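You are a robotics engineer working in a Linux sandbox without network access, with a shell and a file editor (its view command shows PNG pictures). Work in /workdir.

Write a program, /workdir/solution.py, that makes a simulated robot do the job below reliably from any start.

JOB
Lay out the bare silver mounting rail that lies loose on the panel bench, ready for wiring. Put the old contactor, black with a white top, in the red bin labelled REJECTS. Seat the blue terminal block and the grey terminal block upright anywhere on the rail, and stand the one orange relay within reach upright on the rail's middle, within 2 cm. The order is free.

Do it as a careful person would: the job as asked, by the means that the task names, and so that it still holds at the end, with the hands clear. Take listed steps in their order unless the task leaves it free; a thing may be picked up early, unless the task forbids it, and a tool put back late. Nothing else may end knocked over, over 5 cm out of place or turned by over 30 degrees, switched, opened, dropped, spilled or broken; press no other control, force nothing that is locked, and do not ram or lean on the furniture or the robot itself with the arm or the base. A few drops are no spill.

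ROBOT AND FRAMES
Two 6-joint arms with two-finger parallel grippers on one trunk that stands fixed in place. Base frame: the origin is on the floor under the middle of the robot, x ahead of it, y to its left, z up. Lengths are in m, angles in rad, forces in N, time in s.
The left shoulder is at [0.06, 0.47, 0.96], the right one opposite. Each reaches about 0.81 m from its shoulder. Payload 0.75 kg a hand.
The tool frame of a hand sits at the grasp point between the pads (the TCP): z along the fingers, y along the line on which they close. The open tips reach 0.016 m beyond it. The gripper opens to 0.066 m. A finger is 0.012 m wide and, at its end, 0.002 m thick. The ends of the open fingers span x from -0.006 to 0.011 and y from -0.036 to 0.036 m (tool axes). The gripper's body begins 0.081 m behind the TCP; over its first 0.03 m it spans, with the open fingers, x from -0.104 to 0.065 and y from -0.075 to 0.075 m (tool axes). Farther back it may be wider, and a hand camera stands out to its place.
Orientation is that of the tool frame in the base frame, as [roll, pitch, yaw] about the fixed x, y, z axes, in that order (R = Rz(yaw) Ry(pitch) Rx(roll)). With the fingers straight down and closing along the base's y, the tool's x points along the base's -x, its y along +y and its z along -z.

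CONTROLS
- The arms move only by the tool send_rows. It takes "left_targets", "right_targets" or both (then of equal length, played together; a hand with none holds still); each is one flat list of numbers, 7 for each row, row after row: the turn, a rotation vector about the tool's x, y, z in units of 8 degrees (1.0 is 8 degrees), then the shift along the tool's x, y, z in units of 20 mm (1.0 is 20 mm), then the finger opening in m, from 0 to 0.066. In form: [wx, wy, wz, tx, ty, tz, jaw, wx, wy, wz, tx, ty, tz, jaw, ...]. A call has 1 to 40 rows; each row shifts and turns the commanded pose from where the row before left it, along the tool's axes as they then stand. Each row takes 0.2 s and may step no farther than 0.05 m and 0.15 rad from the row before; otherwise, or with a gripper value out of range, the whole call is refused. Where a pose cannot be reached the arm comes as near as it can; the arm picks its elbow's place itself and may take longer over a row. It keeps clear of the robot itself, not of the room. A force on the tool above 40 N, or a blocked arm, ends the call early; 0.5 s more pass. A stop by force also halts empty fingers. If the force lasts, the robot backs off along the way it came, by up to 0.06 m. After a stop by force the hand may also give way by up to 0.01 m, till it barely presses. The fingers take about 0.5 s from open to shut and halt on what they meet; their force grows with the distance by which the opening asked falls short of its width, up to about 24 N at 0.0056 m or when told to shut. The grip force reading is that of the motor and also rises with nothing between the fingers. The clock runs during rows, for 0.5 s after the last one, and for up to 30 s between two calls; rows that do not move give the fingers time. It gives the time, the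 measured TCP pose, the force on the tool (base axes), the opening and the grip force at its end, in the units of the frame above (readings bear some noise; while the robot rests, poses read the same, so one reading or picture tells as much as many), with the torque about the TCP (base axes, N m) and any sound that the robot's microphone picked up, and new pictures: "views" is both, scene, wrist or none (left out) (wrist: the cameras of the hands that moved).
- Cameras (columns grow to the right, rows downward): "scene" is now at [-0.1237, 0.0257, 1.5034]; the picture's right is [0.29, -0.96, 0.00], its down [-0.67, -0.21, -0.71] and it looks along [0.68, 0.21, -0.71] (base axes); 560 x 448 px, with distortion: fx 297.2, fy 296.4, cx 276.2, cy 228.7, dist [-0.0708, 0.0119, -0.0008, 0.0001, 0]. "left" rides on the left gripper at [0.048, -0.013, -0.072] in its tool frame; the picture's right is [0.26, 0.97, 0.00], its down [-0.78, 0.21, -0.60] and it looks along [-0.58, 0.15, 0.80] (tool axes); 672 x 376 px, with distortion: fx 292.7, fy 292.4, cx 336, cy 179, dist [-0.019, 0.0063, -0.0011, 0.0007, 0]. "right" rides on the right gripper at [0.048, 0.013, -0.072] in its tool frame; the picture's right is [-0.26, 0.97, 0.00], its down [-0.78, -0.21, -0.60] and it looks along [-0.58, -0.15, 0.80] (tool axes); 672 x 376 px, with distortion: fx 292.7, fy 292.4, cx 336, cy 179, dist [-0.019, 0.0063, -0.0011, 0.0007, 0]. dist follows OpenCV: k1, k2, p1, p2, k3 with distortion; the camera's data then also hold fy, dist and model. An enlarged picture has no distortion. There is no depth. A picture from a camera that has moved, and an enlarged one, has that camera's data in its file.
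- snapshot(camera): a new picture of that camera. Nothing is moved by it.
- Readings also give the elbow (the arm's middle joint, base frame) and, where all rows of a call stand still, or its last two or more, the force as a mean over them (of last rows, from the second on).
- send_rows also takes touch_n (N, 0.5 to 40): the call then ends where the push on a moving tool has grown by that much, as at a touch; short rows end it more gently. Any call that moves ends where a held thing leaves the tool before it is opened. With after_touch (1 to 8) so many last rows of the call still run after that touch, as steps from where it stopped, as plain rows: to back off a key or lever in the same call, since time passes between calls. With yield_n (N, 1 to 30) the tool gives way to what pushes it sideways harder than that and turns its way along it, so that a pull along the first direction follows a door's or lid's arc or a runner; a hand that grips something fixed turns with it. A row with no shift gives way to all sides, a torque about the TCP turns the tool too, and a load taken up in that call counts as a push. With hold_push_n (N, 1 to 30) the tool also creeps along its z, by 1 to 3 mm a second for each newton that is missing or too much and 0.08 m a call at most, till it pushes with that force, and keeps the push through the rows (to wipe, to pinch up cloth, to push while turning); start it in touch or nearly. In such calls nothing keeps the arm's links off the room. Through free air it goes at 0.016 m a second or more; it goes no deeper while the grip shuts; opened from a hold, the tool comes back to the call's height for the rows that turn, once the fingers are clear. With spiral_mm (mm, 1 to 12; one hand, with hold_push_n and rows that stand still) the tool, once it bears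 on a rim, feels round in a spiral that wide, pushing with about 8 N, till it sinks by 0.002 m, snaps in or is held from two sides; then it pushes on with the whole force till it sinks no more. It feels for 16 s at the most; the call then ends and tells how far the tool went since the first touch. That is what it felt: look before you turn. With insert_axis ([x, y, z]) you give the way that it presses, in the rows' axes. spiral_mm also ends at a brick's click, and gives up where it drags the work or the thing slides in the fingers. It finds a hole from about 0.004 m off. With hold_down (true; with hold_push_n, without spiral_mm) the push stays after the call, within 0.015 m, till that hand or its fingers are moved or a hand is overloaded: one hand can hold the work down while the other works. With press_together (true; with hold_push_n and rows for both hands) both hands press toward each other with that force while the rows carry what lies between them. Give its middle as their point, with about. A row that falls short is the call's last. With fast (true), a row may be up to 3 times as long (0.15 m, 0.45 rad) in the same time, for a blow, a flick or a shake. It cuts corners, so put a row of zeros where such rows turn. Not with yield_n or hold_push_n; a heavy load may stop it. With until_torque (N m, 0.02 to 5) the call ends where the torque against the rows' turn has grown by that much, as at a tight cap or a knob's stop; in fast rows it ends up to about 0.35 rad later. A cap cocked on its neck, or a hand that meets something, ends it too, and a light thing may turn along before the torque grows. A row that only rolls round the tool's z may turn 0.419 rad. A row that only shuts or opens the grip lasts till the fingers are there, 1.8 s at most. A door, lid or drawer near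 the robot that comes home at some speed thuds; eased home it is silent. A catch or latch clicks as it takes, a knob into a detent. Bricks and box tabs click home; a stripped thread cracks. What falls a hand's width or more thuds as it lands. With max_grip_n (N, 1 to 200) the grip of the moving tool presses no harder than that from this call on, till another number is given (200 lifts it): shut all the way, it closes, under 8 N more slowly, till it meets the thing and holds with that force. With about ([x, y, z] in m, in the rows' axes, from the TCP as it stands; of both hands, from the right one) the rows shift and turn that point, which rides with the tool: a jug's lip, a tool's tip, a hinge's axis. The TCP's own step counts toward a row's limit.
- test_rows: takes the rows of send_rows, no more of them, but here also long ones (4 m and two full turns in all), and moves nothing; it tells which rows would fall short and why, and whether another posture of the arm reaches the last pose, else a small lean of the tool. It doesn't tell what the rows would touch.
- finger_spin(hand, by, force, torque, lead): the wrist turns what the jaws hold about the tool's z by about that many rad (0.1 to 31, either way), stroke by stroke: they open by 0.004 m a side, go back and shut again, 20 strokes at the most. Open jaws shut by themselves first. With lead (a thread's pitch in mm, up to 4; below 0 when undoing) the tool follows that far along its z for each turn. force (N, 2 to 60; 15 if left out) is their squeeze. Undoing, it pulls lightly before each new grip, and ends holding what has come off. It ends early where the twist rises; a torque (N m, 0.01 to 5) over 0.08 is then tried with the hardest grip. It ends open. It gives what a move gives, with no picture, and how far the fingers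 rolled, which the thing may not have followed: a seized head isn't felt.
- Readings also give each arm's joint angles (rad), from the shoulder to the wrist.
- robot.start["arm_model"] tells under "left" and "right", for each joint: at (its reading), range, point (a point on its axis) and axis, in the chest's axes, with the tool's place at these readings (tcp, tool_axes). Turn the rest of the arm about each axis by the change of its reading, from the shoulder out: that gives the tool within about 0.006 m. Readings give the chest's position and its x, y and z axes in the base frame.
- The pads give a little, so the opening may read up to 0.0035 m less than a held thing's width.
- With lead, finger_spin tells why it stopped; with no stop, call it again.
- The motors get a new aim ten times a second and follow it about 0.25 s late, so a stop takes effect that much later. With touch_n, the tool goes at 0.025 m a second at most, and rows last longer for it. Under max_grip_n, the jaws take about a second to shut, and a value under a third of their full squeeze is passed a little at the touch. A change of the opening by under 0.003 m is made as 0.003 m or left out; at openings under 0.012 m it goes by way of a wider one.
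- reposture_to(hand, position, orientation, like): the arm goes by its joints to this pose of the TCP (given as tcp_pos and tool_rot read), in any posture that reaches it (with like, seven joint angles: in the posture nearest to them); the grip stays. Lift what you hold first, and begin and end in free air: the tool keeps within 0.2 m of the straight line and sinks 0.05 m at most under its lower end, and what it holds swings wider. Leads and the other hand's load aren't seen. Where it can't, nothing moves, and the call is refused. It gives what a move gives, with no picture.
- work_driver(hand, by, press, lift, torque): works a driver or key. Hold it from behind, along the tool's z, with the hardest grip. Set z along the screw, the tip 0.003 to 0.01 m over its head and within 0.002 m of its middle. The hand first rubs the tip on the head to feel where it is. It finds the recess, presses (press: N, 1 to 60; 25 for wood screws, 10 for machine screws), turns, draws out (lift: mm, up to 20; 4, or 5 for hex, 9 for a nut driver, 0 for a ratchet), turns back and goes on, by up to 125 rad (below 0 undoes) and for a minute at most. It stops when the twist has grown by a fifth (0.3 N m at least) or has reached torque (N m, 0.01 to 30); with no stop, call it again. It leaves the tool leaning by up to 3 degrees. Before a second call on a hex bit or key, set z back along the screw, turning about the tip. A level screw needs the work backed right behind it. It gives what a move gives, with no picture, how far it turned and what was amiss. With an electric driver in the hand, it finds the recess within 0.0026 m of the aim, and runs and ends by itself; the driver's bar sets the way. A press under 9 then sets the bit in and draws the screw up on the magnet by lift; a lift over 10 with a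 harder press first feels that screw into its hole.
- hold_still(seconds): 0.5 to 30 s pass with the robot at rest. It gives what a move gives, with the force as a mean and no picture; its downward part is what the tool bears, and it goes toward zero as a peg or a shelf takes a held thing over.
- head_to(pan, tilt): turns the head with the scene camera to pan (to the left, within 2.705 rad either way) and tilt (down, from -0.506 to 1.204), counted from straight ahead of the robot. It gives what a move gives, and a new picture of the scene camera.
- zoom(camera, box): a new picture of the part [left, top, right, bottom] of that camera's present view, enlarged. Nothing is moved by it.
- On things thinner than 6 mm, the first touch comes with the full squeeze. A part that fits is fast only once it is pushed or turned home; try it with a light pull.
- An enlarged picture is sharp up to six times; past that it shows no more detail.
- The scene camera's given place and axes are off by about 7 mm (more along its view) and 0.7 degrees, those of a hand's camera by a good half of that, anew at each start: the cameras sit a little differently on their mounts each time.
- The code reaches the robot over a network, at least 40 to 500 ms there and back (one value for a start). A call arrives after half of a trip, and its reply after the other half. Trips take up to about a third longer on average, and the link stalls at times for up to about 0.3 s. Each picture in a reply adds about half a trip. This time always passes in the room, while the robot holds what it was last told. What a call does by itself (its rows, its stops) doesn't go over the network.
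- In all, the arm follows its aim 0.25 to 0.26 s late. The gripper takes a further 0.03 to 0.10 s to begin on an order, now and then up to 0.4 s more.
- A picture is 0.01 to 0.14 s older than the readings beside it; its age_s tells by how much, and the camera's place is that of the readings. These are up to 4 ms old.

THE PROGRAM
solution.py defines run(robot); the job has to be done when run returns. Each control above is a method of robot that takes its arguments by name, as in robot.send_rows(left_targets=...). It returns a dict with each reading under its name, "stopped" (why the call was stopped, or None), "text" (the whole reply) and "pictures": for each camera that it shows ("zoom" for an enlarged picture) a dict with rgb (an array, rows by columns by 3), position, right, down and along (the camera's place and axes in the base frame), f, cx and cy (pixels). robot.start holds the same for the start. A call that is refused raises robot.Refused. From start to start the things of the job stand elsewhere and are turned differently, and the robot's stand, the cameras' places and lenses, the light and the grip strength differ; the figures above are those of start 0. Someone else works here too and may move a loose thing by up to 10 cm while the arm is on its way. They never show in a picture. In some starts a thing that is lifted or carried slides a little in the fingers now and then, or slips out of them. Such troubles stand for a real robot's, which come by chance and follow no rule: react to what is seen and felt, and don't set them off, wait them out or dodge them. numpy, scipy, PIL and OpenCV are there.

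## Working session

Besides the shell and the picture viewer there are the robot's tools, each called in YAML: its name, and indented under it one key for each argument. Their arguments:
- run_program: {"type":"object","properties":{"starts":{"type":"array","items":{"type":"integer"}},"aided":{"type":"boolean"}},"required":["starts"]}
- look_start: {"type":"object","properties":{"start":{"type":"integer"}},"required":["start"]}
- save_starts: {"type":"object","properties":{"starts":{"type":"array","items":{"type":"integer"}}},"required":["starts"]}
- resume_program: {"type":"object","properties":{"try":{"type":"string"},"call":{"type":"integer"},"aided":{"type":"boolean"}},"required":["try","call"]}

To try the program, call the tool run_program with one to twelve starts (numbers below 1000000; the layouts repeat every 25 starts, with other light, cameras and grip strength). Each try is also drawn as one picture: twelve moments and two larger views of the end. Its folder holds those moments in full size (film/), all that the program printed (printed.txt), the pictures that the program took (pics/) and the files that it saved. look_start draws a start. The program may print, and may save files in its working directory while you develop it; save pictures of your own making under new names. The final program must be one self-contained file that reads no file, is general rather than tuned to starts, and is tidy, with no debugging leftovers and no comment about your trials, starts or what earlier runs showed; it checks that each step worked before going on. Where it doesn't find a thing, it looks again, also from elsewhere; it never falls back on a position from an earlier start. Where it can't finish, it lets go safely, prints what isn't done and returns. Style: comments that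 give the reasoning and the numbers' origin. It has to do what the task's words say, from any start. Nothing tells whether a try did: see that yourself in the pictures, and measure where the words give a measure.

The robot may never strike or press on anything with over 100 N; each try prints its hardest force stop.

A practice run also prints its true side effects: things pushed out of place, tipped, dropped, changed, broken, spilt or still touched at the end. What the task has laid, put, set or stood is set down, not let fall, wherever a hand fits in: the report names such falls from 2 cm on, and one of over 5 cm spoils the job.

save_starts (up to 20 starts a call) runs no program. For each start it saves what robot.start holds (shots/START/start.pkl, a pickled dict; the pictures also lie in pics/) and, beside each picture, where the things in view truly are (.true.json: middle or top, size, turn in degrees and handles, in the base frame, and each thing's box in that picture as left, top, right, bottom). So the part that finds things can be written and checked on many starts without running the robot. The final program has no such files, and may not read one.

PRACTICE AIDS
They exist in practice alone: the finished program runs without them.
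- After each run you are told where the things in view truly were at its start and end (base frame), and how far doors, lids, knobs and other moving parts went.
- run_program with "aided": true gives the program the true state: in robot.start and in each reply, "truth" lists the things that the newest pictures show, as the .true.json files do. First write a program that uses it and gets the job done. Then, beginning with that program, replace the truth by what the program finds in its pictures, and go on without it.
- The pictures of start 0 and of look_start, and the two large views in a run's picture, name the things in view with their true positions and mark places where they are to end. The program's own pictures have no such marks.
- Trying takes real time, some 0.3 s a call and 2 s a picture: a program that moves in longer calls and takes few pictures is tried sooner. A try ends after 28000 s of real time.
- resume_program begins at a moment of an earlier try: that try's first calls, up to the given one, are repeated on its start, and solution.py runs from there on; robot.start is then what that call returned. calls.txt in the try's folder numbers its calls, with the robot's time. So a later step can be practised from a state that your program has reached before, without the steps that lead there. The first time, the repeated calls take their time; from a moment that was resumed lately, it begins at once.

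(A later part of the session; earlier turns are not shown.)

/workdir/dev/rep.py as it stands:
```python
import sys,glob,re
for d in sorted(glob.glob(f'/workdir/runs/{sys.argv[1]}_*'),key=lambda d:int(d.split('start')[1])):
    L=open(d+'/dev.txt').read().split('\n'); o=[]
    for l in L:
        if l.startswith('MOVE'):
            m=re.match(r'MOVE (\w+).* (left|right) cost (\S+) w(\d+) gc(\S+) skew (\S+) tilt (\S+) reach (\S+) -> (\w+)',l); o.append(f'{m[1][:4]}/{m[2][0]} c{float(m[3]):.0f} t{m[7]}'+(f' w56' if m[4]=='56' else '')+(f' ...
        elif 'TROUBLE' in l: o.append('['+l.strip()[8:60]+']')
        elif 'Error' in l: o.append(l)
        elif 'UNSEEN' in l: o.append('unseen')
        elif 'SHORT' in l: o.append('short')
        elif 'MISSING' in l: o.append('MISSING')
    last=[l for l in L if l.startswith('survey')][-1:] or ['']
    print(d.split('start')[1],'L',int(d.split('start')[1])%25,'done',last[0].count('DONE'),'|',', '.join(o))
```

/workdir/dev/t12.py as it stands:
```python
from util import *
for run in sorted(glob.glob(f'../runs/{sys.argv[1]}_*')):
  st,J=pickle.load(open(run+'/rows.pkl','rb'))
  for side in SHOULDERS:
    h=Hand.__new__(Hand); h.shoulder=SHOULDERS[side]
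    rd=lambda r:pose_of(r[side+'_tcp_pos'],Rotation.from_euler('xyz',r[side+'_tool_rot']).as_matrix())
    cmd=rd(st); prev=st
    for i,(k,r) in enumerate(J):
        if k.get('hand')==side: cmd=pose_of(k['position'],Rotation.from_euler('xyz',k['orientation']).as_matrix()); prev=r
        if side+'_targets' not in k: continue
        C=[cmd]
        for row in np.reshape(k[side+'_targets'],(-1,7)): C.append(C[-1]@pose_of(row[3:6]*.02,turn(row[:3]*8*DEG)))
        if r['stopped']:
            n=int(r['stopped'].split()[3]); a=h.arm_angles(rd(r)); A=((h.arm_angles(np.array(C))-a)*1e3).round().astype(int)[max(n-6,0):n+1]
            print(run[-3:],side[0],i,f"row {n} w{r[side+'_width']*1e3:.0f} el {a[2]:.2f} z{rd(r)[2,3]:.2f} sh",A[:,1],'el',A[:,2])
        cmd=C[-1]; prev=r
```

```bash
cd /workdir && ls runs | tail -14 && cd dev && python3 rep.py 017 | cut -c1-900 && python3 t12.py 017
```

```text
016_start141
016_start144
017_start200
017_start201
017_start202
017_start203
017_start204
017_start206
017_start207
017_start208
017_start209
017_start210
017_start215
017_start220
200 L 0 done 4 | cont/l c9 t37, rela/r c3 t30, grey/r c14 t38 s30, blue/r c6 t45
201 L 1 done 4 | cont/r c32 t-7>spot, cont/l c18 t53, blue/r c3 t30, grey/r c28 t45 w56, rela/r c2 t22
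202 L 2 done 4 | cont/l c23 t60, cont/l c23 t60, unseen, [set) the contactor has slid too far in the fingers], [set) the contactor could not be lined up], unseen, rela/r c4 t30, grey/r c10 t45, blue/l c13 t30 s30
203 L 3 done 4 | cont/r c25 t15>spot, rela/r c3 t30, grey/r c15 t45 s15, blue/l c13 t37 s15, cont/l c10 t52
204 L 4 done 4 | cont/r c18 t15>spot, cont/l c3 t23, rela/r c6 t30, grey/r c5 t22, blue/l c3 t37, [set) the bin is not where it was]
206 L 6 done 4 | cont/l c7 t45, rela/r c4 t38, grey/r c13 t37 w56, blue/l c2 t23
207 L 7 done 4 | cont/l c19 t60, unseen, unseen, unseen, cont/l c19 t60, grey/l c14 t37 s15, rela/r c7 t45, blue/l c2 t23
208 L 8 done 4 | cont/l c7 t45, rela/r c4 t37, grey/r c17 t53, [set) the rail is not where it was], blue/r c12 t23
209 L 9 done 4 | cont/l c20 t-52, grey/l c4 t38, rela/r c7 t45, blue/r c12 t45
210 L 10 done 1 | cont/r c46 t23>spot, cont/l c27 t60, cont/l c24 t-52, rela/r c2 t22, blue/l c3 t15, grey/l c14 t45, [set) the left arm was stopped], [set) the left arm was stopped], grey/l c10 t38, [set) the grey block has slid too far in the fingers], grey/l c9 t45, rela/r c18 t45, [set) the relay could not be lined up], rela/r c16 t45, unseen, unseen, unseen, unseen, rela/r c16 t45, [set) the rail is not where it was], rela/r c18 t45, [set) the relay could not be lined up], unseen, unseen, unseen, rela/r c16 t45, grey/r c94 t-22 w56>spot, unseen, unseen, unseen, unseen, unseen, grey/r c74 t0>spot, unseen, unseen, unseen, unseen, unseen, grey/r c74 t8>spot, unseen, unseen, unseen, unseen, unseen, grey/r c74 t8>spot, unseen, unseen, unseen, unseen, unseen, grey/r c74 t8>spot, unseen, unseen, unseen, unseen, unseen, grey/r c74 t8>spot, unseen, unseen, unseen, unseen, unseen, grey/r c74 
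215 L 15 done 2 | grey/l c13 t37 w56, rela/r c3 t37, cont/r c62 t60>spot, unseen, unseen, unseen, cont/l c40 t53, unseen, [set) the left arm was stopped], unseen, [set) the left arm was stopped], MISSING, cont/r c60 t45>spot, unseen, [take) the contactor is not where it was], MISSING, cont/r c62 t45>spot, unseen, [take) the contactor is not where it was], MISSING, cont/r c60 t45>spot, unseen, [take) the contactor is not where it was], MISSING, cont/r c64 t45>spot, [take) the contactor is not where it was], MISSING, unseen, blue/l c22 t30>spot, MISSING, cont/r c80 t-37>spot, unseen, [take) the contactor is not where it was], MISSING, cont/r c71 t-53>spot, unseen, [take) the contactor is not where it was], MISSING, cont/r c125 t45>spot, unseen, [take) the contactor is not where it was], MISSING, cont/r c74 t-53>spot, unseen, [take) the contactor is not where it was], MISSING, cont/r c61 t4
220 L 20 done 4 | cont/r c31 t37>spot, cont/l c15 t-53, grey/r c38 t52 s30, [take) the grey block is farther than it seemed], grey/l c45 t52>spot, rela/r c6 t30, blue/l c10 t45
202 l 63 row 17 w42 el 0.88 z0.94 sh [-103 -106 -111 -116 -118 -104  -90] el [-17 -17 -17 -17 -17 -17  -9]
207 l 23 row 10 w42 el 0.61 z0.95 sh [-82 -85 -91 -96 -99 -85 -71] el [-18 -18 -18 -18 -18 -18 -10]
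207 l 25 row 13 w42 el 0.54 z0.97 sh [ -69  -83  -97 -103  -89  -75  -61] el [-7 -7 -7 -7 -7  1  9]
207 l 27 row 9 w42 el 0.49 z0.98 sh [ -64  -64  -71  -85  -99 -106  -92] el [ -6 -14 -14 -14 -14 -14 -14]
207 l 29 row 15 w42 el 0.42 z1.01 sh [ -83  -99 -107  -93  -79  -65  -64] el [-14 -14 -14 -14  -6   2  10]
207 l 31 row 10 w42 el 0.38 z1.02 sh [ -62  -62  -62  -73  -93 -112 -120] el [-24 -32 -37 -35 -25 -24 -26]
210 l 47 row 11 w0 el 1.20 z0.98 sh [  8   2  -8 -23 -38 -48 -53] el [-13 -11  -8  -3   2   4   6]
210 l 171 row 7 w15 el 0.34 z0.93 sh [-43 -56 -59 -64 -67 -53 -46] el [ 8  8  8  8  8 16 18]
210 l 173 row 34 w15 el 0.44 z0.98 sh [-28 -43 -50 -50 -50 -50 -50] el [3 1 0 0 0 0 0]
210 l 184 row 20 w15 el 0.40 z0.93 sh [-31 -31 -31 -45 -59 -62 -62] el [ -2   9  15   7  -1  -9 -17]
210 l 186 row 6 w15 el 0.39 z0.95 sh [ -7 -21 -35 -35 -43 -59 -76] el [  1  -7 -15 -20 -20 -20 -20]
210 r 528 row 10 w0 el 1.14 z0.97 sh [  0 -20 -32 -38 -38 -38 -41] el [ 16 -11 -31 -41 -33 -32 -26]
215 l 147 row 14 w42 el 0.46 z1.04 sh [-71 -75 -83 -87 -73 -59 -47] el [-1 -1 -1 -1 -1  7 15]
215 l 149 row 10 w42 el 0.43 z1.04 sh [ -76  -90  -96  -96 -104 -120 -136] el [ 0  0 -1 -1 -1 -1 -1]
215 l 151 row 12 w42 el 0.41 z1.04 sh [ -92  -92 -100 -117 -133 -141 -127] el [-7 -7 -7 -7 -7 -7 -7]
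215 l 169 row 10 w42 el 0.40 z1.05 sh [-70 -70 -70 -73 -77 -79 -67] el [ 4 -4 -9 -9 -9 -9 -9]
215 l 171 row 6 w42 el 0.38 z1.05 sh [-46 -60 -70 -70 -72 -78 -81] el [  6  -2 -10 -16 -16 -16 -16]
215 l 173 row 9 w42 el 0.36 z1.06 sh [ -48  -48  -62  -75  -75  -83 -100] el [  6   6  -2 -10 -11 -11 -11]
215 l 175 row 11 w42 el 0.34 z1.07 sh [ -57  -69  -69  -77  -94 -111 -119] el [ 5 -3 -8 -8 -8 -8 -8]
215 l 177 row 3 w42 el 0.34 z1.07 sh [-46 -60 -73 -73] el [-19 -27 -35 -40]
215 l 179 row 10 w42 el 0.33 z1.07 sh [ -40  -54  -66  -66  -74  -91 -107] el [  3  -5 -13 -17 -17 -17 -17]
215 l 181 row 16 w42 el 0.33 z1.07 sh [ -74  -74  -83  -99 -116 -124 -110] el [-15 -18 -18 -18 -18 -18 -18]
215 l 183 row 25 w42 el 0.29 z1.09 sh [ -71  -71  -79  -95 -111 -119 -105] el [27 24 24 24 24 24 24]
220 l 113 row 12 w15 el 0.37 z0.94 sh [-43 -46 -52 -57 -60 -46 -32] el [2 2 2 2 2 2 2]
```

```bash
cd /workdir && grep -n "MOVE\|look\|survey\|TROUBLE\|fingers\|SET\|AROUND\|still" runs/017_start210/dev.txt | cut -c1-215 | sed -n 1,150p
```

```text
7:survey1 bin 0.79 784,309,0 y136 l0 | blue 0.95 535,211,0 y98 l0 | cont 0.97 527,-144,0 y27 l0 | rela 0.97 553,-242,0 y8 l0 | rail 0.97 422,-16,0 y166 l0 | grey 1.00 642,108,0 y102 l0  27s
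8:MOVE contactor right cost 46.1 w41 gc1 skew 0 tilt 23 reach 0.519 -> None [ 424. -100.]
10:  look2 contactor far  dp [16.3  9.   3.4] dr [-2.7 -4.   6.2] cont0.92/150 rela1.00/85 rail1.00/65 fing0.99/104
12:  look3 contactor   dp [-1.4  0.6 -1.7] dr [ 0.1 -0.6  0.1] cont0.91/203 rela0.99/163 rail1.00/56 fing1.00/104
14:  look4 contactor   dp [-0.5  0.5  0. ] dr [-0.  -0.2 -0.1] cont0.92/200 rela0.98/186 rail1.00/48 fing1.00/104
19:  look5 contactor   dp [-0.3  1.2  0.1] dr [0.  0.  0.1] cont0.90/254 rela0.97/172 rail1.00/57 fing1.00/89
20:  fingers 0 -> 41.8
22: SET cost 45.6 None [ 424. -100.]
24:  look6 None far  dp [ 5.1 -2.  -1.3] dr [-0.1 -0.4 -1. ] blue0.87/23 fing1.00/56 held0.85/246 dgrip [0.2 0.  0.2] [-0.   0.2  0.1] low 44.1 lean 0.7
26:  look7 None   dp [-3.3 -3.2 -3.5] dr [ 0.3  0.1 -0.1] rail1.00/29 fing1.00/56 held0.85/246 dgrip [-0. -0.  0.] [ 0. -0. -0.] low 18.9 lean 0.9
28:  look8 None   dp [-0.3 -0.8  0.6] dr [ 0.4 -0.1 -0.1] rail0.93/28 fing1.00/54 held0.87/246 dgrip [-0.1 -0.1 -0. ] [ 0.1 -0.1 -0. ] low 12.6 lean 0.7
30:  look9 None   dp [-0.6 -0.3  0. ] dr [0.1 0.1 0. ] blue1.00/15 rail0.93/29 fing1.00/56 held0.89/244 dgrip [ 0.3  0.2 -0.2] [-0.2  0.3  0.1] low 3.1 lean 0.5
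32:  look10 None   dp [-0.  -0.2 -0.6] dr [-0.  -0.1  0. ] rail0.96/27 fing0.99/57 held0.89/245 dgrip [ 0.4  0.8 -0.5] [-0.7  0.5  0.2] low 2.4 lean 0.7
33:  fingers 66 -> 65.5
36:survey11 bin 0.79 784,309,0 y136 l0 | blue 0.95 535,211,0 y98 l0 | rela 0.97 553,-242,-0 y7 l0 | rail 0.97 422,-16,-0 y166 l0 | grey 1.00 642,108,0 y102 l0 | cont 1.00 421,-97,0 y101 l0  8s
37:MOVE contactor left cost 27.4 w41 gc1 skew 0 tilt 60 reach 0.517 -> bin [772.2 319.8]
39:  look12 contactor far  dp [ 0.1 -8.4 -9.2] dr [ 2.8 -5.  -5.6] rela0.95/42 rail0.90/82 cont0.87/175 fing0.68/128
41:  look13 contactor   dp [ 2.3 -0.7 -0.4] dr [ 0.1 -0.1  0. ] rela0.93/68 cont0.75/158 fing0.67/128
43:  look14 contactor   dp [ 0.  -0.6  0.8] dr [ 0.2 -0.3  0. ] rela0.85/41 cont0.81/205 fing0.70/128
45:  look15 contactor   dp [0.5 0.  0.2] dr [ 0.3 -0.   0. ] cont0.81/287 fing0.73/112
46:  fingers 0 -> 41.8
48:  fingers 24 -> 23.9
51:survey16 bin 0.79 784,309,0 y136 l0 | blue 0.95 535,211,0 y98 l0 | rela 0.97 553,-242,-0 y7 l0 | rail 0.97 422,-16,-0 y166 l0 | grey 1.00 642,108,0 y101 l0 | cont 1.00 420,-94,0 y101 l0  8s
52:MOVE contactor left cost 24.1 w41 gc3 skew 0 tilt -52 reach 0.511 -> bin [772.2 319.8]
54:  look17 contactor far  dp [ 2.8  4.1 -3.3] dr [ 0.6 -0.   1. ] rail1.00/133 cont0.89/179 fing0.76/128
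56:  look18 contactor   dp [-1.1 -0.5  0.8] dr [-0.4 -0.  -0.1] rail1.00/141 cont0.87/225 fing0.72/128
58:  look19 contactor   dp [ 0.1 -0.1  0.5] dr [-0.2  0.  -0. ] rail1.00/123 cont0.85/254 fing0.72/128
60:  look20 contactor   dp [ 0.6  0.  -0.5] dr [-0.   0.4 -0.1] rail1.00/68 cont0.74/300 fing0.69/128
61:  fingers 0 -> 41.8
63: SET cost 19.2 bin [772.2 319.8]
65:  look21 bin far  dp [15.8 -1.5  0.1] dr [ 1.6 -0.4  1.4] bin0.95/131 fing0.59/62 held0.87/258 dgrip [ 0.2  0.1 -0.1] [-0.1  0.2 -0. ] low 78.9 lean 2.2
67:  look22 bin   dp [-1.  -2.4  0.3] dr [-0.1 -0.1 -0.1] bin0.99/169 fing0.61/62 held0.87/259 dgrip [ 0.1  0.2 -0.1] [-0.1  0.  -0.1] low 32.8 lean 0.9
69:  look23 bin   dp [-0.1 -0.1 -0.2] dr [-0.4  0.1 -0.1] bin0.95/157 fing0.62/62 held0.77/260 dgrip [-0.   0.3  0.1] [-0.2 -0.  -0.1] low 16.8 lean 1.3
71:  look24 bin   dp [0.5 0.5 0.1] dr [-0.3  0.1  0. ] bin0.96/143 fing0.61/62 held0.84/231 dgrip [0.2 0.3 0.3] [-0.1  0.2 -0.2] low 1.9 lean 1.0
72:  fingers 66 -> 65.7
75:survey25 bin 0.84 785,309,0 y137 l0 | blue 0.95 535,211,0 y98 l0 | rela 0.97 553,-242,-0 y7 l0 | rail 0.96 422,-16,0 y166 l0 | grey 1.00 642,108,0 y102 l0 | cont 0.95 779,323,3 y152 l0 DONE  3s
76:MOVE relay right cost 2.2 w35 gc0 skew 0 tilt 22 reach 0.487 -> rail [422.1 -15.6]
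78:  look26 relay far  dp [3.7 4.1 5.9] dr [-0.2  0.3  2. ] rela1.00/99 fing0.98/102
80:  look27 relay   dp [0.3 1.8 0.1] dr [ 0.2 -0.1  0.1] rela0.97/146 fing1.00/102
82:  look28 relay   dp [0.1 0.2 0.1] dr [-0.1 -0.  -0. ] rela0.98/152 fing1.00/102
85:  look29 relay   dp [-0.3  0.8  0.2] dr [0.3 0.3 0.1] rela0.94/239 fing1.00/87
86:  fingers 0 -> 35.3
88: SET cost 1.7 rail [422.1 -15.6]
90:  look30 rail far  dp [-2.9 -3.  -5. ] dr [ 0.9 -1.3 -2.6] bin0.94/47 blue0.92/25 rail0.98/157 fing1.00/59 held0.95/228 dgrip [0.4 0.3 2.7] [-0.2 -1.9  0.2] low 45.4 lean 2.9
92:  look31 rail   dp [-0.2  0.4 -0.4] dr [-0.1  0.  -0. ] bin0.94/41 blue0.97/35 rail0.98/170 fing1.00/63 held0.96/218 dgrip [0.2 0.  3.9] [-0.  -1.9  0.1] low 25.0 lean 1.8
94:  look32 rail   dp [ 0.3  0.4 -0.8] dr [0. 0. 0.] bin0.91/44 blue0.95/37 rail0.98/188 fing1.00/64 held0.97/209 dgrip [0.2 0.  2.9] [ 0.  -0.9  0.1] low 13.7 lean 0.8
98:  look33 rail   dp [ 0.3  0.2 -0.2] dr [0.  0.1 0. ] bin0.93/44 blue0.97/38 rail0.98/183 fing1.00/64 held0.96/209 dgrip [-0.1  0.   0. ] [-0.  -0.2 -0. ] low 16.4 lean 0.5
100:  look34 rail   dp [-0.3  0.3  0.5] dr [-0.1 -0.1  0.2] bin0.91/46 blue0.92/38 rail0.95/197 fing1.00/64 held0.95/177 dgrip [ 0.1  0.  -0.1] [0.  0.3 0.1] low 7.5 lean 0.2
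101:  fingers 59 -> 59.2
104:survey35 bin 0.84 785,309,0 y137 l0 | blue 0.95 535,211,0 y98 l0 | rail 0.94 422,-16,0 y166 l0 | grey 1.00 642,108,0 y102 l0 | cont 0.90 779,323,3 y153 l0 DONE | rela 0.82 423,-15,8 y74 l0 DONE  3s
105:MOVE blue block left cost 2.9 w16 gc0 skew 0 tilt 15 reach 0.508 -> rail [354.3   1.6]
107:  look36 blue block far  dp [-4.7 15.5  7.5] dr [-1.3  2.7 -1.7] bin0.91/100 blue0.92/63 rail0.98/26 fing0.65/116
109:  look37 blue block   dp [ 1.9  0.3 -4.3] dr [-0.5  0.   0.1] bin0.94/33 blue1.00/85 rail0.90/16 grey1.00/16 fing0.72/116
111:  look38 blue block   dp [-0.  -0.1 -1.3] dr [-0.1  0.2 -0. ] blue1.00/93 rail0.90/17 grey0.90/15 fing0.72/116
113:  look39 blue block   dp [-0.1 -0.3 -0.2] dr [-0.1  0.4 -0.1] blue0.92/145 rail0.67/19 fing0.72/116
114:  fingers 0 -> 14.9
116: SET cost 2.7 rail [354.3   1.6]
118:  look40 rail far  dp [-2.6  7.4 -1.2] dr [ 0.6  0.1 -1.1] rail0.99/127 rela0.97/132 fing0.91/65 held0.99/141 dgrip [ 0.  0. -0.] [-0.1  0.   0.1] low 54.7 lean 1.2
120:  look41 rail   dp [-1.1 -0.2 -0.4] dr [-0.1  0.1 -0.1] rail0.99/110 rela0.95/176 fing0.92/65 held0.99/140 dgrip [ 0.1 -0.  -0.1] [ 0.   0.2 -0. ] low 27.2 lean 0.8
122:  look42 rail   dp [-0.1  0.   0.1] dr [-0.  -0.2  0. ] rail0.99/101 rela0.94/170 fing0.89/65 held0.99/137 dgrip [ 0. -0.  0.] [0.  0.  0.1] low 18.4 lean 0.7
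124:  look43 rail   dp [-0.4 -0.   0. ] dr [ 0.1  0.  -0. ] rail0.99/93 rela0.94/169 fing0.83/65 held1.00/137 dgrip [ 0. -0. -0.] [ 0.  -0.1 -0. ] low 8.3 lean 0.4
125:  fingers 39 -> 38.9
128:survey44 bin 0.84 785,309,0 y137 l0 | rail 0.83 422,-16,0 y166 l0 | grey 1.00 642,108,0 y101 l0 | cont 0.92 779,323,3 y152 l0 DONE | rela 0.81 423,-16,7 y75 l0 DONE | blue 1.00 354,-2,8 y75 l0 DONE  3s
129:MOVE grey block left cost 13.8 w16 gc0 skew 0 tilt 45 reach 0.578 -> rail [490. -33.]
131:  look45 grey block far FAIL dp [ 0.4  3.1 -5. ] dr [-1.5 -2.3  1.6] bin0.00/17 rail0.96/94 grey0.50/66 rela0.53/20 fing0.70/116
132:  look46 None far  dp [ 4.9 -3.4 -5.7] dr [-1.3 -1.8  0.3] rail0.95/95 rela0.87/20 fing0.71/116
133:  look47 grey block far  dp [ 3.4 -7.7 -0.6] dr [ 0.1  0.  -1.4] rail0.89/97 rela0.86/19 grey0.93/82 fing0.71/116
135:  look48 grey block   dp [-1.   2.4  0.9] dr [ 0.5  0.3 -0.2] rail0.76/80 grey0.82/102 fing0.70/116
139:  look49 grey block   dp [-0.8  0.8  0.2] dr [0.3 0.2 0. ] rail0.82/66 grey0.88/92 fing0.68/116
141:  look50 grey block   dp [ 0.1 -0.6 -0.5] dr [ 0.1 -0.3  0.2] grey0.71/127 fing0.74/104
142:  fingers 0 -> 14.9
144: SET cost 8.2 rail [489.5 -35.3]
146:  look51 rail far  dp [-8.8  1.6 -4.7] dr [-0.8  0.2  0.6] rail0.96/46 rela0.91/83 blue1.00/32 fing0.84/73 held0.92/172 dgrip [ 1.8 -1.   1.5] [-0.  -4.   0.7] low 35.0 lean 4.9
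148:  look52 rail   dp [ 1.6  1.  -1.6] dr [ 0.  -0.1  0.1] rail0.98/42 rela0.94/49 fing0.88/76 held0.89/166 dgrip [0.2 0.3 2.7] [-0.1 -2.4 -0. ] low 25.7 lean 2.0
150: TROUBLE(set) the left arm was stopped
153: SET cost 16.9 rail [480.2 -30.4]
155:  look53 rail far  dp [ 3.1  1.5 -0.7] dr [-0.1  1.   0.4] rail0.98/54 rela0.94/88 blue1.00/35 fing0.88/76 held0.89/167 dgrip [ 0.8 -0.3 -0.4] [ 0.2  1.1 -0.2] low 38.4 lean 2.7
157:  look54 rail   dp [-0.4  0.5  0.3] dr [ 0.1 -0.1  0. ] rail0.96/55 rela0.95/65 fing0.84/76 held0.89/166 dgrip [-0.   0.2  0.3] [-0.1  0.3 -0.1] low 27.7 lean 1.2
160: TROUBLE(set) the left arm was stopped
163: SET cost 23.9 None [604. 116.]
165:  look55 None far  dp [2.5 2.4 8.4] dr [ 2.4 -1.1  0.3] bin1.00/147 fing0.91/78 held0.92/164 dgrip [ 0.2 -0.1 -0.1] [0.  0.4 0.1] low 58.0 lean 2.2
167:  look56 None   dp [-0.1 -1.1 -0.9] dr [-0.   0.1 -0.1] bin1.00/96 fing0.90/70 held0.85/151 dgrip [ 1.  -0.7  2. ] [ 0.6 -3.2 -0.3] low 20.5 lean 2.8
169:  look57 None   dp [-0.   0.  -0.5] dr [-0.   0.1  0. ] bin1.00/76 fing0.94/72 held0.90/102 dgrip [-0.2 -0.   3.5] [ 0.3 -3.4  0.5] low 5.0 lean 3.2
171:  look58 None   dp [ 0.1  1.  -0.4] dr [0.1 0.  0.1] bin0.98/98 fing0.94/72 held0.89/103 dgrip [-0.4  0.   0.4] [ 0.1 -0.6  0.1] low 13.4 lean 1.1
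173:  look59 None   dp [ 0.1 -0.5 -0.3] dr [-0.1  0.  -0. ] bin1.00/71 fing0.96/72 held0.89/102 dgrip [ 0.2 -0.  -0.4] [-0.2 -0.3  0.1] low 1.8 lean 0.8
175:  look60 None   dp [0.1 0.1 0.1] dr [-0.1 -0.   0.1] bin1.00/66 fing0.93/70 held0.93/108 dgrip [ 0.4  0.  -0.4] [-0.2  0.4  0. ] low 2.1 lean 0.5
176:  fingers 39 -> 38.9
179:survey61 bin 0.84 785,309,0 y137 l0 | rail 0.85 422,-16,0 y166 l0 | cont 0.91 779,323,3 y152 l0 DONE | rela 0.92 420,-15,8 y76 l0 DONE | blue 1.00 354,-2,8 y75 l0 DONE | grey 0.94 613,109,0 y140 l0  10s
180:MOVE grey block left cost 9.9 w16 gc0 skew 0 tilt 38 reach 0.535 -> rail [489.8 -32.9]
182:  look62 grey block far  dp [-1.1 -1.4  0.1] dr [ 0.1  0.4 -0.3] bin1.00/108 rail0.79/25 grey0.91/66 fing0.72/116
184:  look63 grey block   dp [ 3.7 -2.1 -1.5] dr [ 0.2 -0.3  0.3] bin0.98/127 grey0.98/85 fing0.68/116
186:  look64 grey block   dp [ 1.6 -1.2 -1.3] dr [-0.   0.  -0.1] bin1.00/113 grey0.99/93 fing0.69/116
191:  look65 grey block   dp [ 0.6 -0.8 -0.8] dr [-0.   0.  -0.4] bin1.00/68 grey0.71/125 fing0.72/112
192:  fingers 0 -> 14.9
194: SET cost 8.3 rail [489.8 -32.9]
196:  look66 rail far  dp [-9.1  3.7 -5.1] dr [-1.9  0.2  0.5] rail0.97/65 rela0.90/89 blue1.00/38 fing0.83/74 held0.88/153 dgrip [ 2.2 -0.2  3.8] [-0.3 -4.3  0.1] low 30.9 lean 5.6
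198:  look67 rail   dp [1.4 0.7 0.2] dr [0.  0.2 0.1] rail0.96/73 rela0.92/106 fing0.91/93 held0.92/79 dgrip [-1.2  0.3 17.1] [  1.3 -19.4   0.4] low 1.3 lean 18.8
199: TROUBLE(set) the grey block has slid too far in the fingers
201: SET cost 24.7 None [496. 116.]
203:  look68 None far  dp [1.  0.4 7.6] dr [1.6 0.5 0.7] bin1.00/75 rail1.00/74 rela0.91/99 fing0.93/87 held0.99/81 dgrip [ 2.4 -0.7 -2.3] [ 0.3  3.1 -0.2] low 66.2 lean 3.1
205:  look69 None   dp [-0.9  0.7 -1.3] dr [ 0.   0.  -0.2] rail1.00/33 rela0.92/91 fing0.95/88 held0.96/83 dgrip [ 0.2 -0.  -0.3] [-0.   0.3 -0. ] low 25.2 lean 0.4
207:  look70 None   dp [0.  1.  0.8] dr [ 0.  -0.  -0.1] rela0.96/77 fing0.95/87 held0.97/83 dgrip [ 0.  0. -0.] [-0.1 -0.  -0. ] low 12.0 lean 0.4
209:  look71 None   dp [0.7 1.9 1.1] dr [ 0.  -0.1  0. ] rela0.98/69 fing0.95/88 held0.94/83 dgrip [-0.   0.1  0.1] [-0.1  0.3  0. ] low 5.0 lean 0.5
211:  look72 None   dp [0.6 1.3 1.3] dr [ 0.1 -0.  -0.2] rela0.99/69 fing0.95/87 held0.96/87 dgrip [ 0.4  0.1 -0.5] [-0.2  0.5 -0.1] low 5.6 lean 1.2
212:  fingers 39 -> 38.9
215:survey73 bin 0.84 785,309,0 y137 l0 | rail 0.85 422,-16,0 y166 l0 | cont 0.89 779,323,3 y152 l0 DONE | rela 0.92 420,-15,8 y76 l0 DONE | blue 1.00 354,-2,8 y75 l0 DONE | grey 1.00 504,110,0 y117 l0  10s
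216:MOVE grey block left cost 9.3 w16 gc0 skew 0 tilt 45 reach 0.434 -> rail [489.9 -32.9]
218:  look74 grey block far  dp [ -0.8 -13.9  -4.8] dr [-1.   0.3 -3.4] rail0.98/62 rela0.99/52 blue1.00/42 grey0.89/73 fing0.68/116
220:  look75 grey block   dp [ 0.3  0.  -1.4] dr [-0.1 -0.1  0. ] rail0.81/82 rela0.80/91 grey0.80/79 fing0.66/116
222:  look76 grey block   dp [ 0.7 -2.8 -0.3] dr [-0.3 -0.2 -0.4] rail0.81/57 rela0.96/98 grey0.85/94 fing0.64/116
224:  look77 grey block   dp [-2.8  1.   1.5] dr [ 0.3 -0.  -0.8] rela0.83/30 grey0.89/132 fing0.68/114
226:  look78 grey block   dp [-0.1 -0.2  0.1] dr [ 0.1  0.3 -1.1] rela0.92/26 grey0.80/181 fing0.74/106
229:  look79 grey block   dp [-0.2 -0.   0.7] dr [ 0.2  0.1 -0.6] rela0.92/25 grey0.84/174 fing0.70/116
230:  fingers 0 -> 14.9
232: SET cost 7.4 rail [489.6 -34.4]
234:  look80 rail far  dp [ 8.1  6.4 -5.3] dr [0.6 1.4 2.4] rail0.97/61 rela0.78/100 blue0.07/29 fing0.90/66 held0.81/118 dgrip [ 0.2 -0.2 -0. ] [0.3 0.1 0.2] low 33.4 lean 2.3
236:  look81 rail   dp [-1.8  1.8 -0.6] dr [-0.   0.   0.1] rail0.86/57 rela0.65/51 fing0.90/74 held0.90/170 dgrip [0.7 0.1 0. ] [-0.2  1.4 -0.6] low 25.0 lean 2.2
238:  look82 rail   dp [-0.5  0.  -1.7] dr [-0.2 -0.3  0.1] rail0.88/58 rela0.74/53 fing0.85/74 held0.88/117 dgrip [-0.1 -0.1  0.1] [0.4 0.3 0.1] low 20.5 lean 0.6
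240:  look83 rail   dp [-0.8  1.2  0.5] dr [-0.3 -0.4  0.1] rail0.91/66 rela0.85/71 fing0.85/63 held0.81/116 dgrip [-0.8 -0.2 -0.4] [ 0.  -2.1  0.5] low 8.8 lean 3.0
242:  look84 rail   dp [0.2 0.3 0.1] dr [-0.  -0.2  0.1] rail0.93/63 rela0.86/70 fing0.89/64 held0.84/113 dgrip [ 0.4 -0.1  0.2] [ 0.3  0.6 -0. ] low 10.0 lean 0.3
243:  fingers 39 -> 38.9
246:survey85 bin 0.84 785,309,0 y137 l0 | rail 0.76 750,-408,-0 y135 l0 | cont 0.92 779,323,3 y153 l0 DONE | rela 0.94 428,-16,0 y76 l0 | blue 1.00 360,-2,0 y75 l0 | grey 0.93 505,-34,0 y80 l0  21s
247:MOVE relay right cost 17.5 w35 gc0 skew 0 tilt 45 reach 0.455 -> rail [ 750.2 -407.9]
249:  look86 relay far  dp [  2.8  -4.5 -11.7] dr [-1.  -1.2 -0.4] bin0.87/70 cont0.64/16 rela0.92/107 blue0.99/42 grey0.94/46 fing0.96/102
251:  look87 relay   dp [0.2 2.1 0.9] dr [ 0.1 -0.2 -0.1] bin0.92/59 cont0.69/15 rela0.91/151 blue0.97/63 grey0.98/83 fing0.94/102
253:  look88 relay   dp [ 0.2  0.8 -0.2] dr [ 0.  -0.1 -0. ] bin0.87/62 rela0.76/162 blue1.00/62 grey0.96/82 fing0.95/102
255:  look89 relay   dp [-0.1  1.   0.5] dr [0.  0.2 0.3] bin0.87/31 rela0.73/213 blue0.97/58 grey0.92/87 fing0.97/96
256:  fingers 0 -> 35.3
258: SET cost 17.4 rail [ 750.2 -407.9]
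260:  look90 rail far  dp [11.   7.6 -6. ] dr [ 0.1 -0.1 -0.7] rail0.60/139 fing0.99/60 held0.86/199 dgrip [1.1 0.2 5.2] [-0.3 -5.5  0.1] low 26.1 lean 4.4
262:  look91 rail   dp [-1.  -1.2 -0. ] dr [-0.  -0.1 -0. ] rail0.67/181 fing0.98/61 held0.89/199 dgrip [0.  0.  0.1] [-0.1  0.  -0. ] low 20.1 lean 1.4
267:  look92 rail   dp [-1.1 -0.4  0.4] dr [ 0.  -0.1 -0. ] rail0.62/171 fing0.97/61 held0.85/199 dgrip [ 0.   0.1 -0.1] [-0.1  0.  -0. ] low 20.6 lean 0.8
272:  look93 rail   dp [0.2 0.5 0.1] dr [ 0. -0. -0.] rail0.67/182 fing0.99/63 held0.87/202 dgrip [ 2.4  0.4 -1.6] [-0.5  5.5  0.2] low 13.2 lean 4.8
274:  look94 rail   dp [ 0.6  0.6 -1.4] dr [ 0.2 -0.2  0.3] rail0.59/155 fing0.94/61 held0.85/199 dgrip [-2.  -0.1  1. ] [ 0.2 -4.7 -0.2] low 17.9 lean 4.7
279:  look95 rail   dp [-0.4 -0.6 -0.9] dr [-0.1  0.  -0. ] rail0.65/171 fing1.00/61 held0.84/199 dgrip [-0.4 -0.1  0.6] [ 0.2 -0.9 -0. ] low 22.1 lean 0.6
280: TROUBLE(set) the relay could not be lined up
282: SET cost 30.8 None [ 424. -100.]
284:  look96 None far  dp [-4.3 -4.4 10.3] dr [0.8 0.5 2.4] bin1.00/25 blue1.00/49 fing0.94/60 held0.91/199 dgrip [-0.  -0.1  0.1] [ 0.1 -0.1  0.1] low 55.6 lean 1.9
286:  look97 None   dp [-0.3  1.7  1.1] dr [0.1 0.3 0.4] bin0.97/35 blue1.00/28 fing1.00/60 held0.91/199 dgrip [-0. -0.  0.] [ 0.1 -0.1  0.1] low 27.0 lean 0.4
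288:  look98 None   dp [ 0.2  0.2 -1.1] dr [0.1 0.2 0.1] bin0.84/43 blue0.97/35 fing1.00/61 held0.93/199 dgrip [ 0.1  0.  -0.1] [-0.   0.3  0.1] low 9.8 lean 0.7
290:  look99 None   dp [-0.3  0.1 -0.1] dr [-0.1  0.3  0.3] bin0.95/41 blue0.98/29 grey0.88/19 fing0.97/60 held0.90/199 dgrip [ 0.1 -0.2  0.1] [ 0.2  0.3 -0. ] low -4.0 lean 1.0
292:  look100 None   dp [-0.3 -0.1 -0. ] dr [0.  0.1 0.1] bin0.97/33 blue0.96/29 grey0.91/19 fing0.97/60 held0.88/199 dgrip [ 0. -0. -0.] [0.1 0.2 0. ] low -5.0 lean 0.2
294:  look101 None   dp [-0.1 -0.  -0.3] dr [0.1 0.  0. ] bin1.00/35 blue0.96/29 grey0.90/22 fing0.98/60 held0.89/199 dgrip [-0.  -0.   0.1] [-0.  -0.1 -0. ] low -6.0 lean 0.9
296:  look102 None   dp [ 0.3  0.  -0.2] dr [0.1 0.  0. ] bin1.00/33 blue0.95/29 grey0.94/27 fing0.98/60 held0.88/199 dgrip [ 0.1 -0.  -0.1] [ 0.1  0.2 -0. ] low -9.1 lean 0.7
298:  look103 None   dp [ 0.2  0.2 -0.1] dr [ 0.  0. -0.] bin1.00/33 blue0.93/29 grey0.92/26 fing0.98/60 held0.89/199 dgrip [ 0. -0. -0.] [0.  0.1 0. ] low -9.2 lean 0.7
300:  look104 None   dp [-0.   0.2  0.1] dr [-0. -0.  0.] bin1.00/33 blue0.98/28 grey0.84/26 fing0.98/60 held0.88/199 dgrip [-0.  0. -0.] [ 0. -0.  0.] low -9.0 lean 0.8
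301:  fingers 59 -> 59.2
304:survey105 bin 0.84 785,309,0 y137 l0 | rail 0.76 750,-408,-0 y135 l0 | cont 0.95 779,323,3 y152 l0 DONE | blue 1.00 360,-2,-0 y75 l0 | grey 0.95 505,-34,0 y78 l0 | rela 1.00 419,-99,0 y41 l0  14s
305:MOVE relay right cost 16.0 w35 gc0 skew 0 tilt 45 reach 0.504 -> rail [ 750.2 -407.8]
307:  look106 relay far  dp [ -4.5 -10.6 -11.4] dr [ 1.3  1.7 -1.8] bin0.69/28 grey0.37/38 rela0.99/103 fing0.99/102
```

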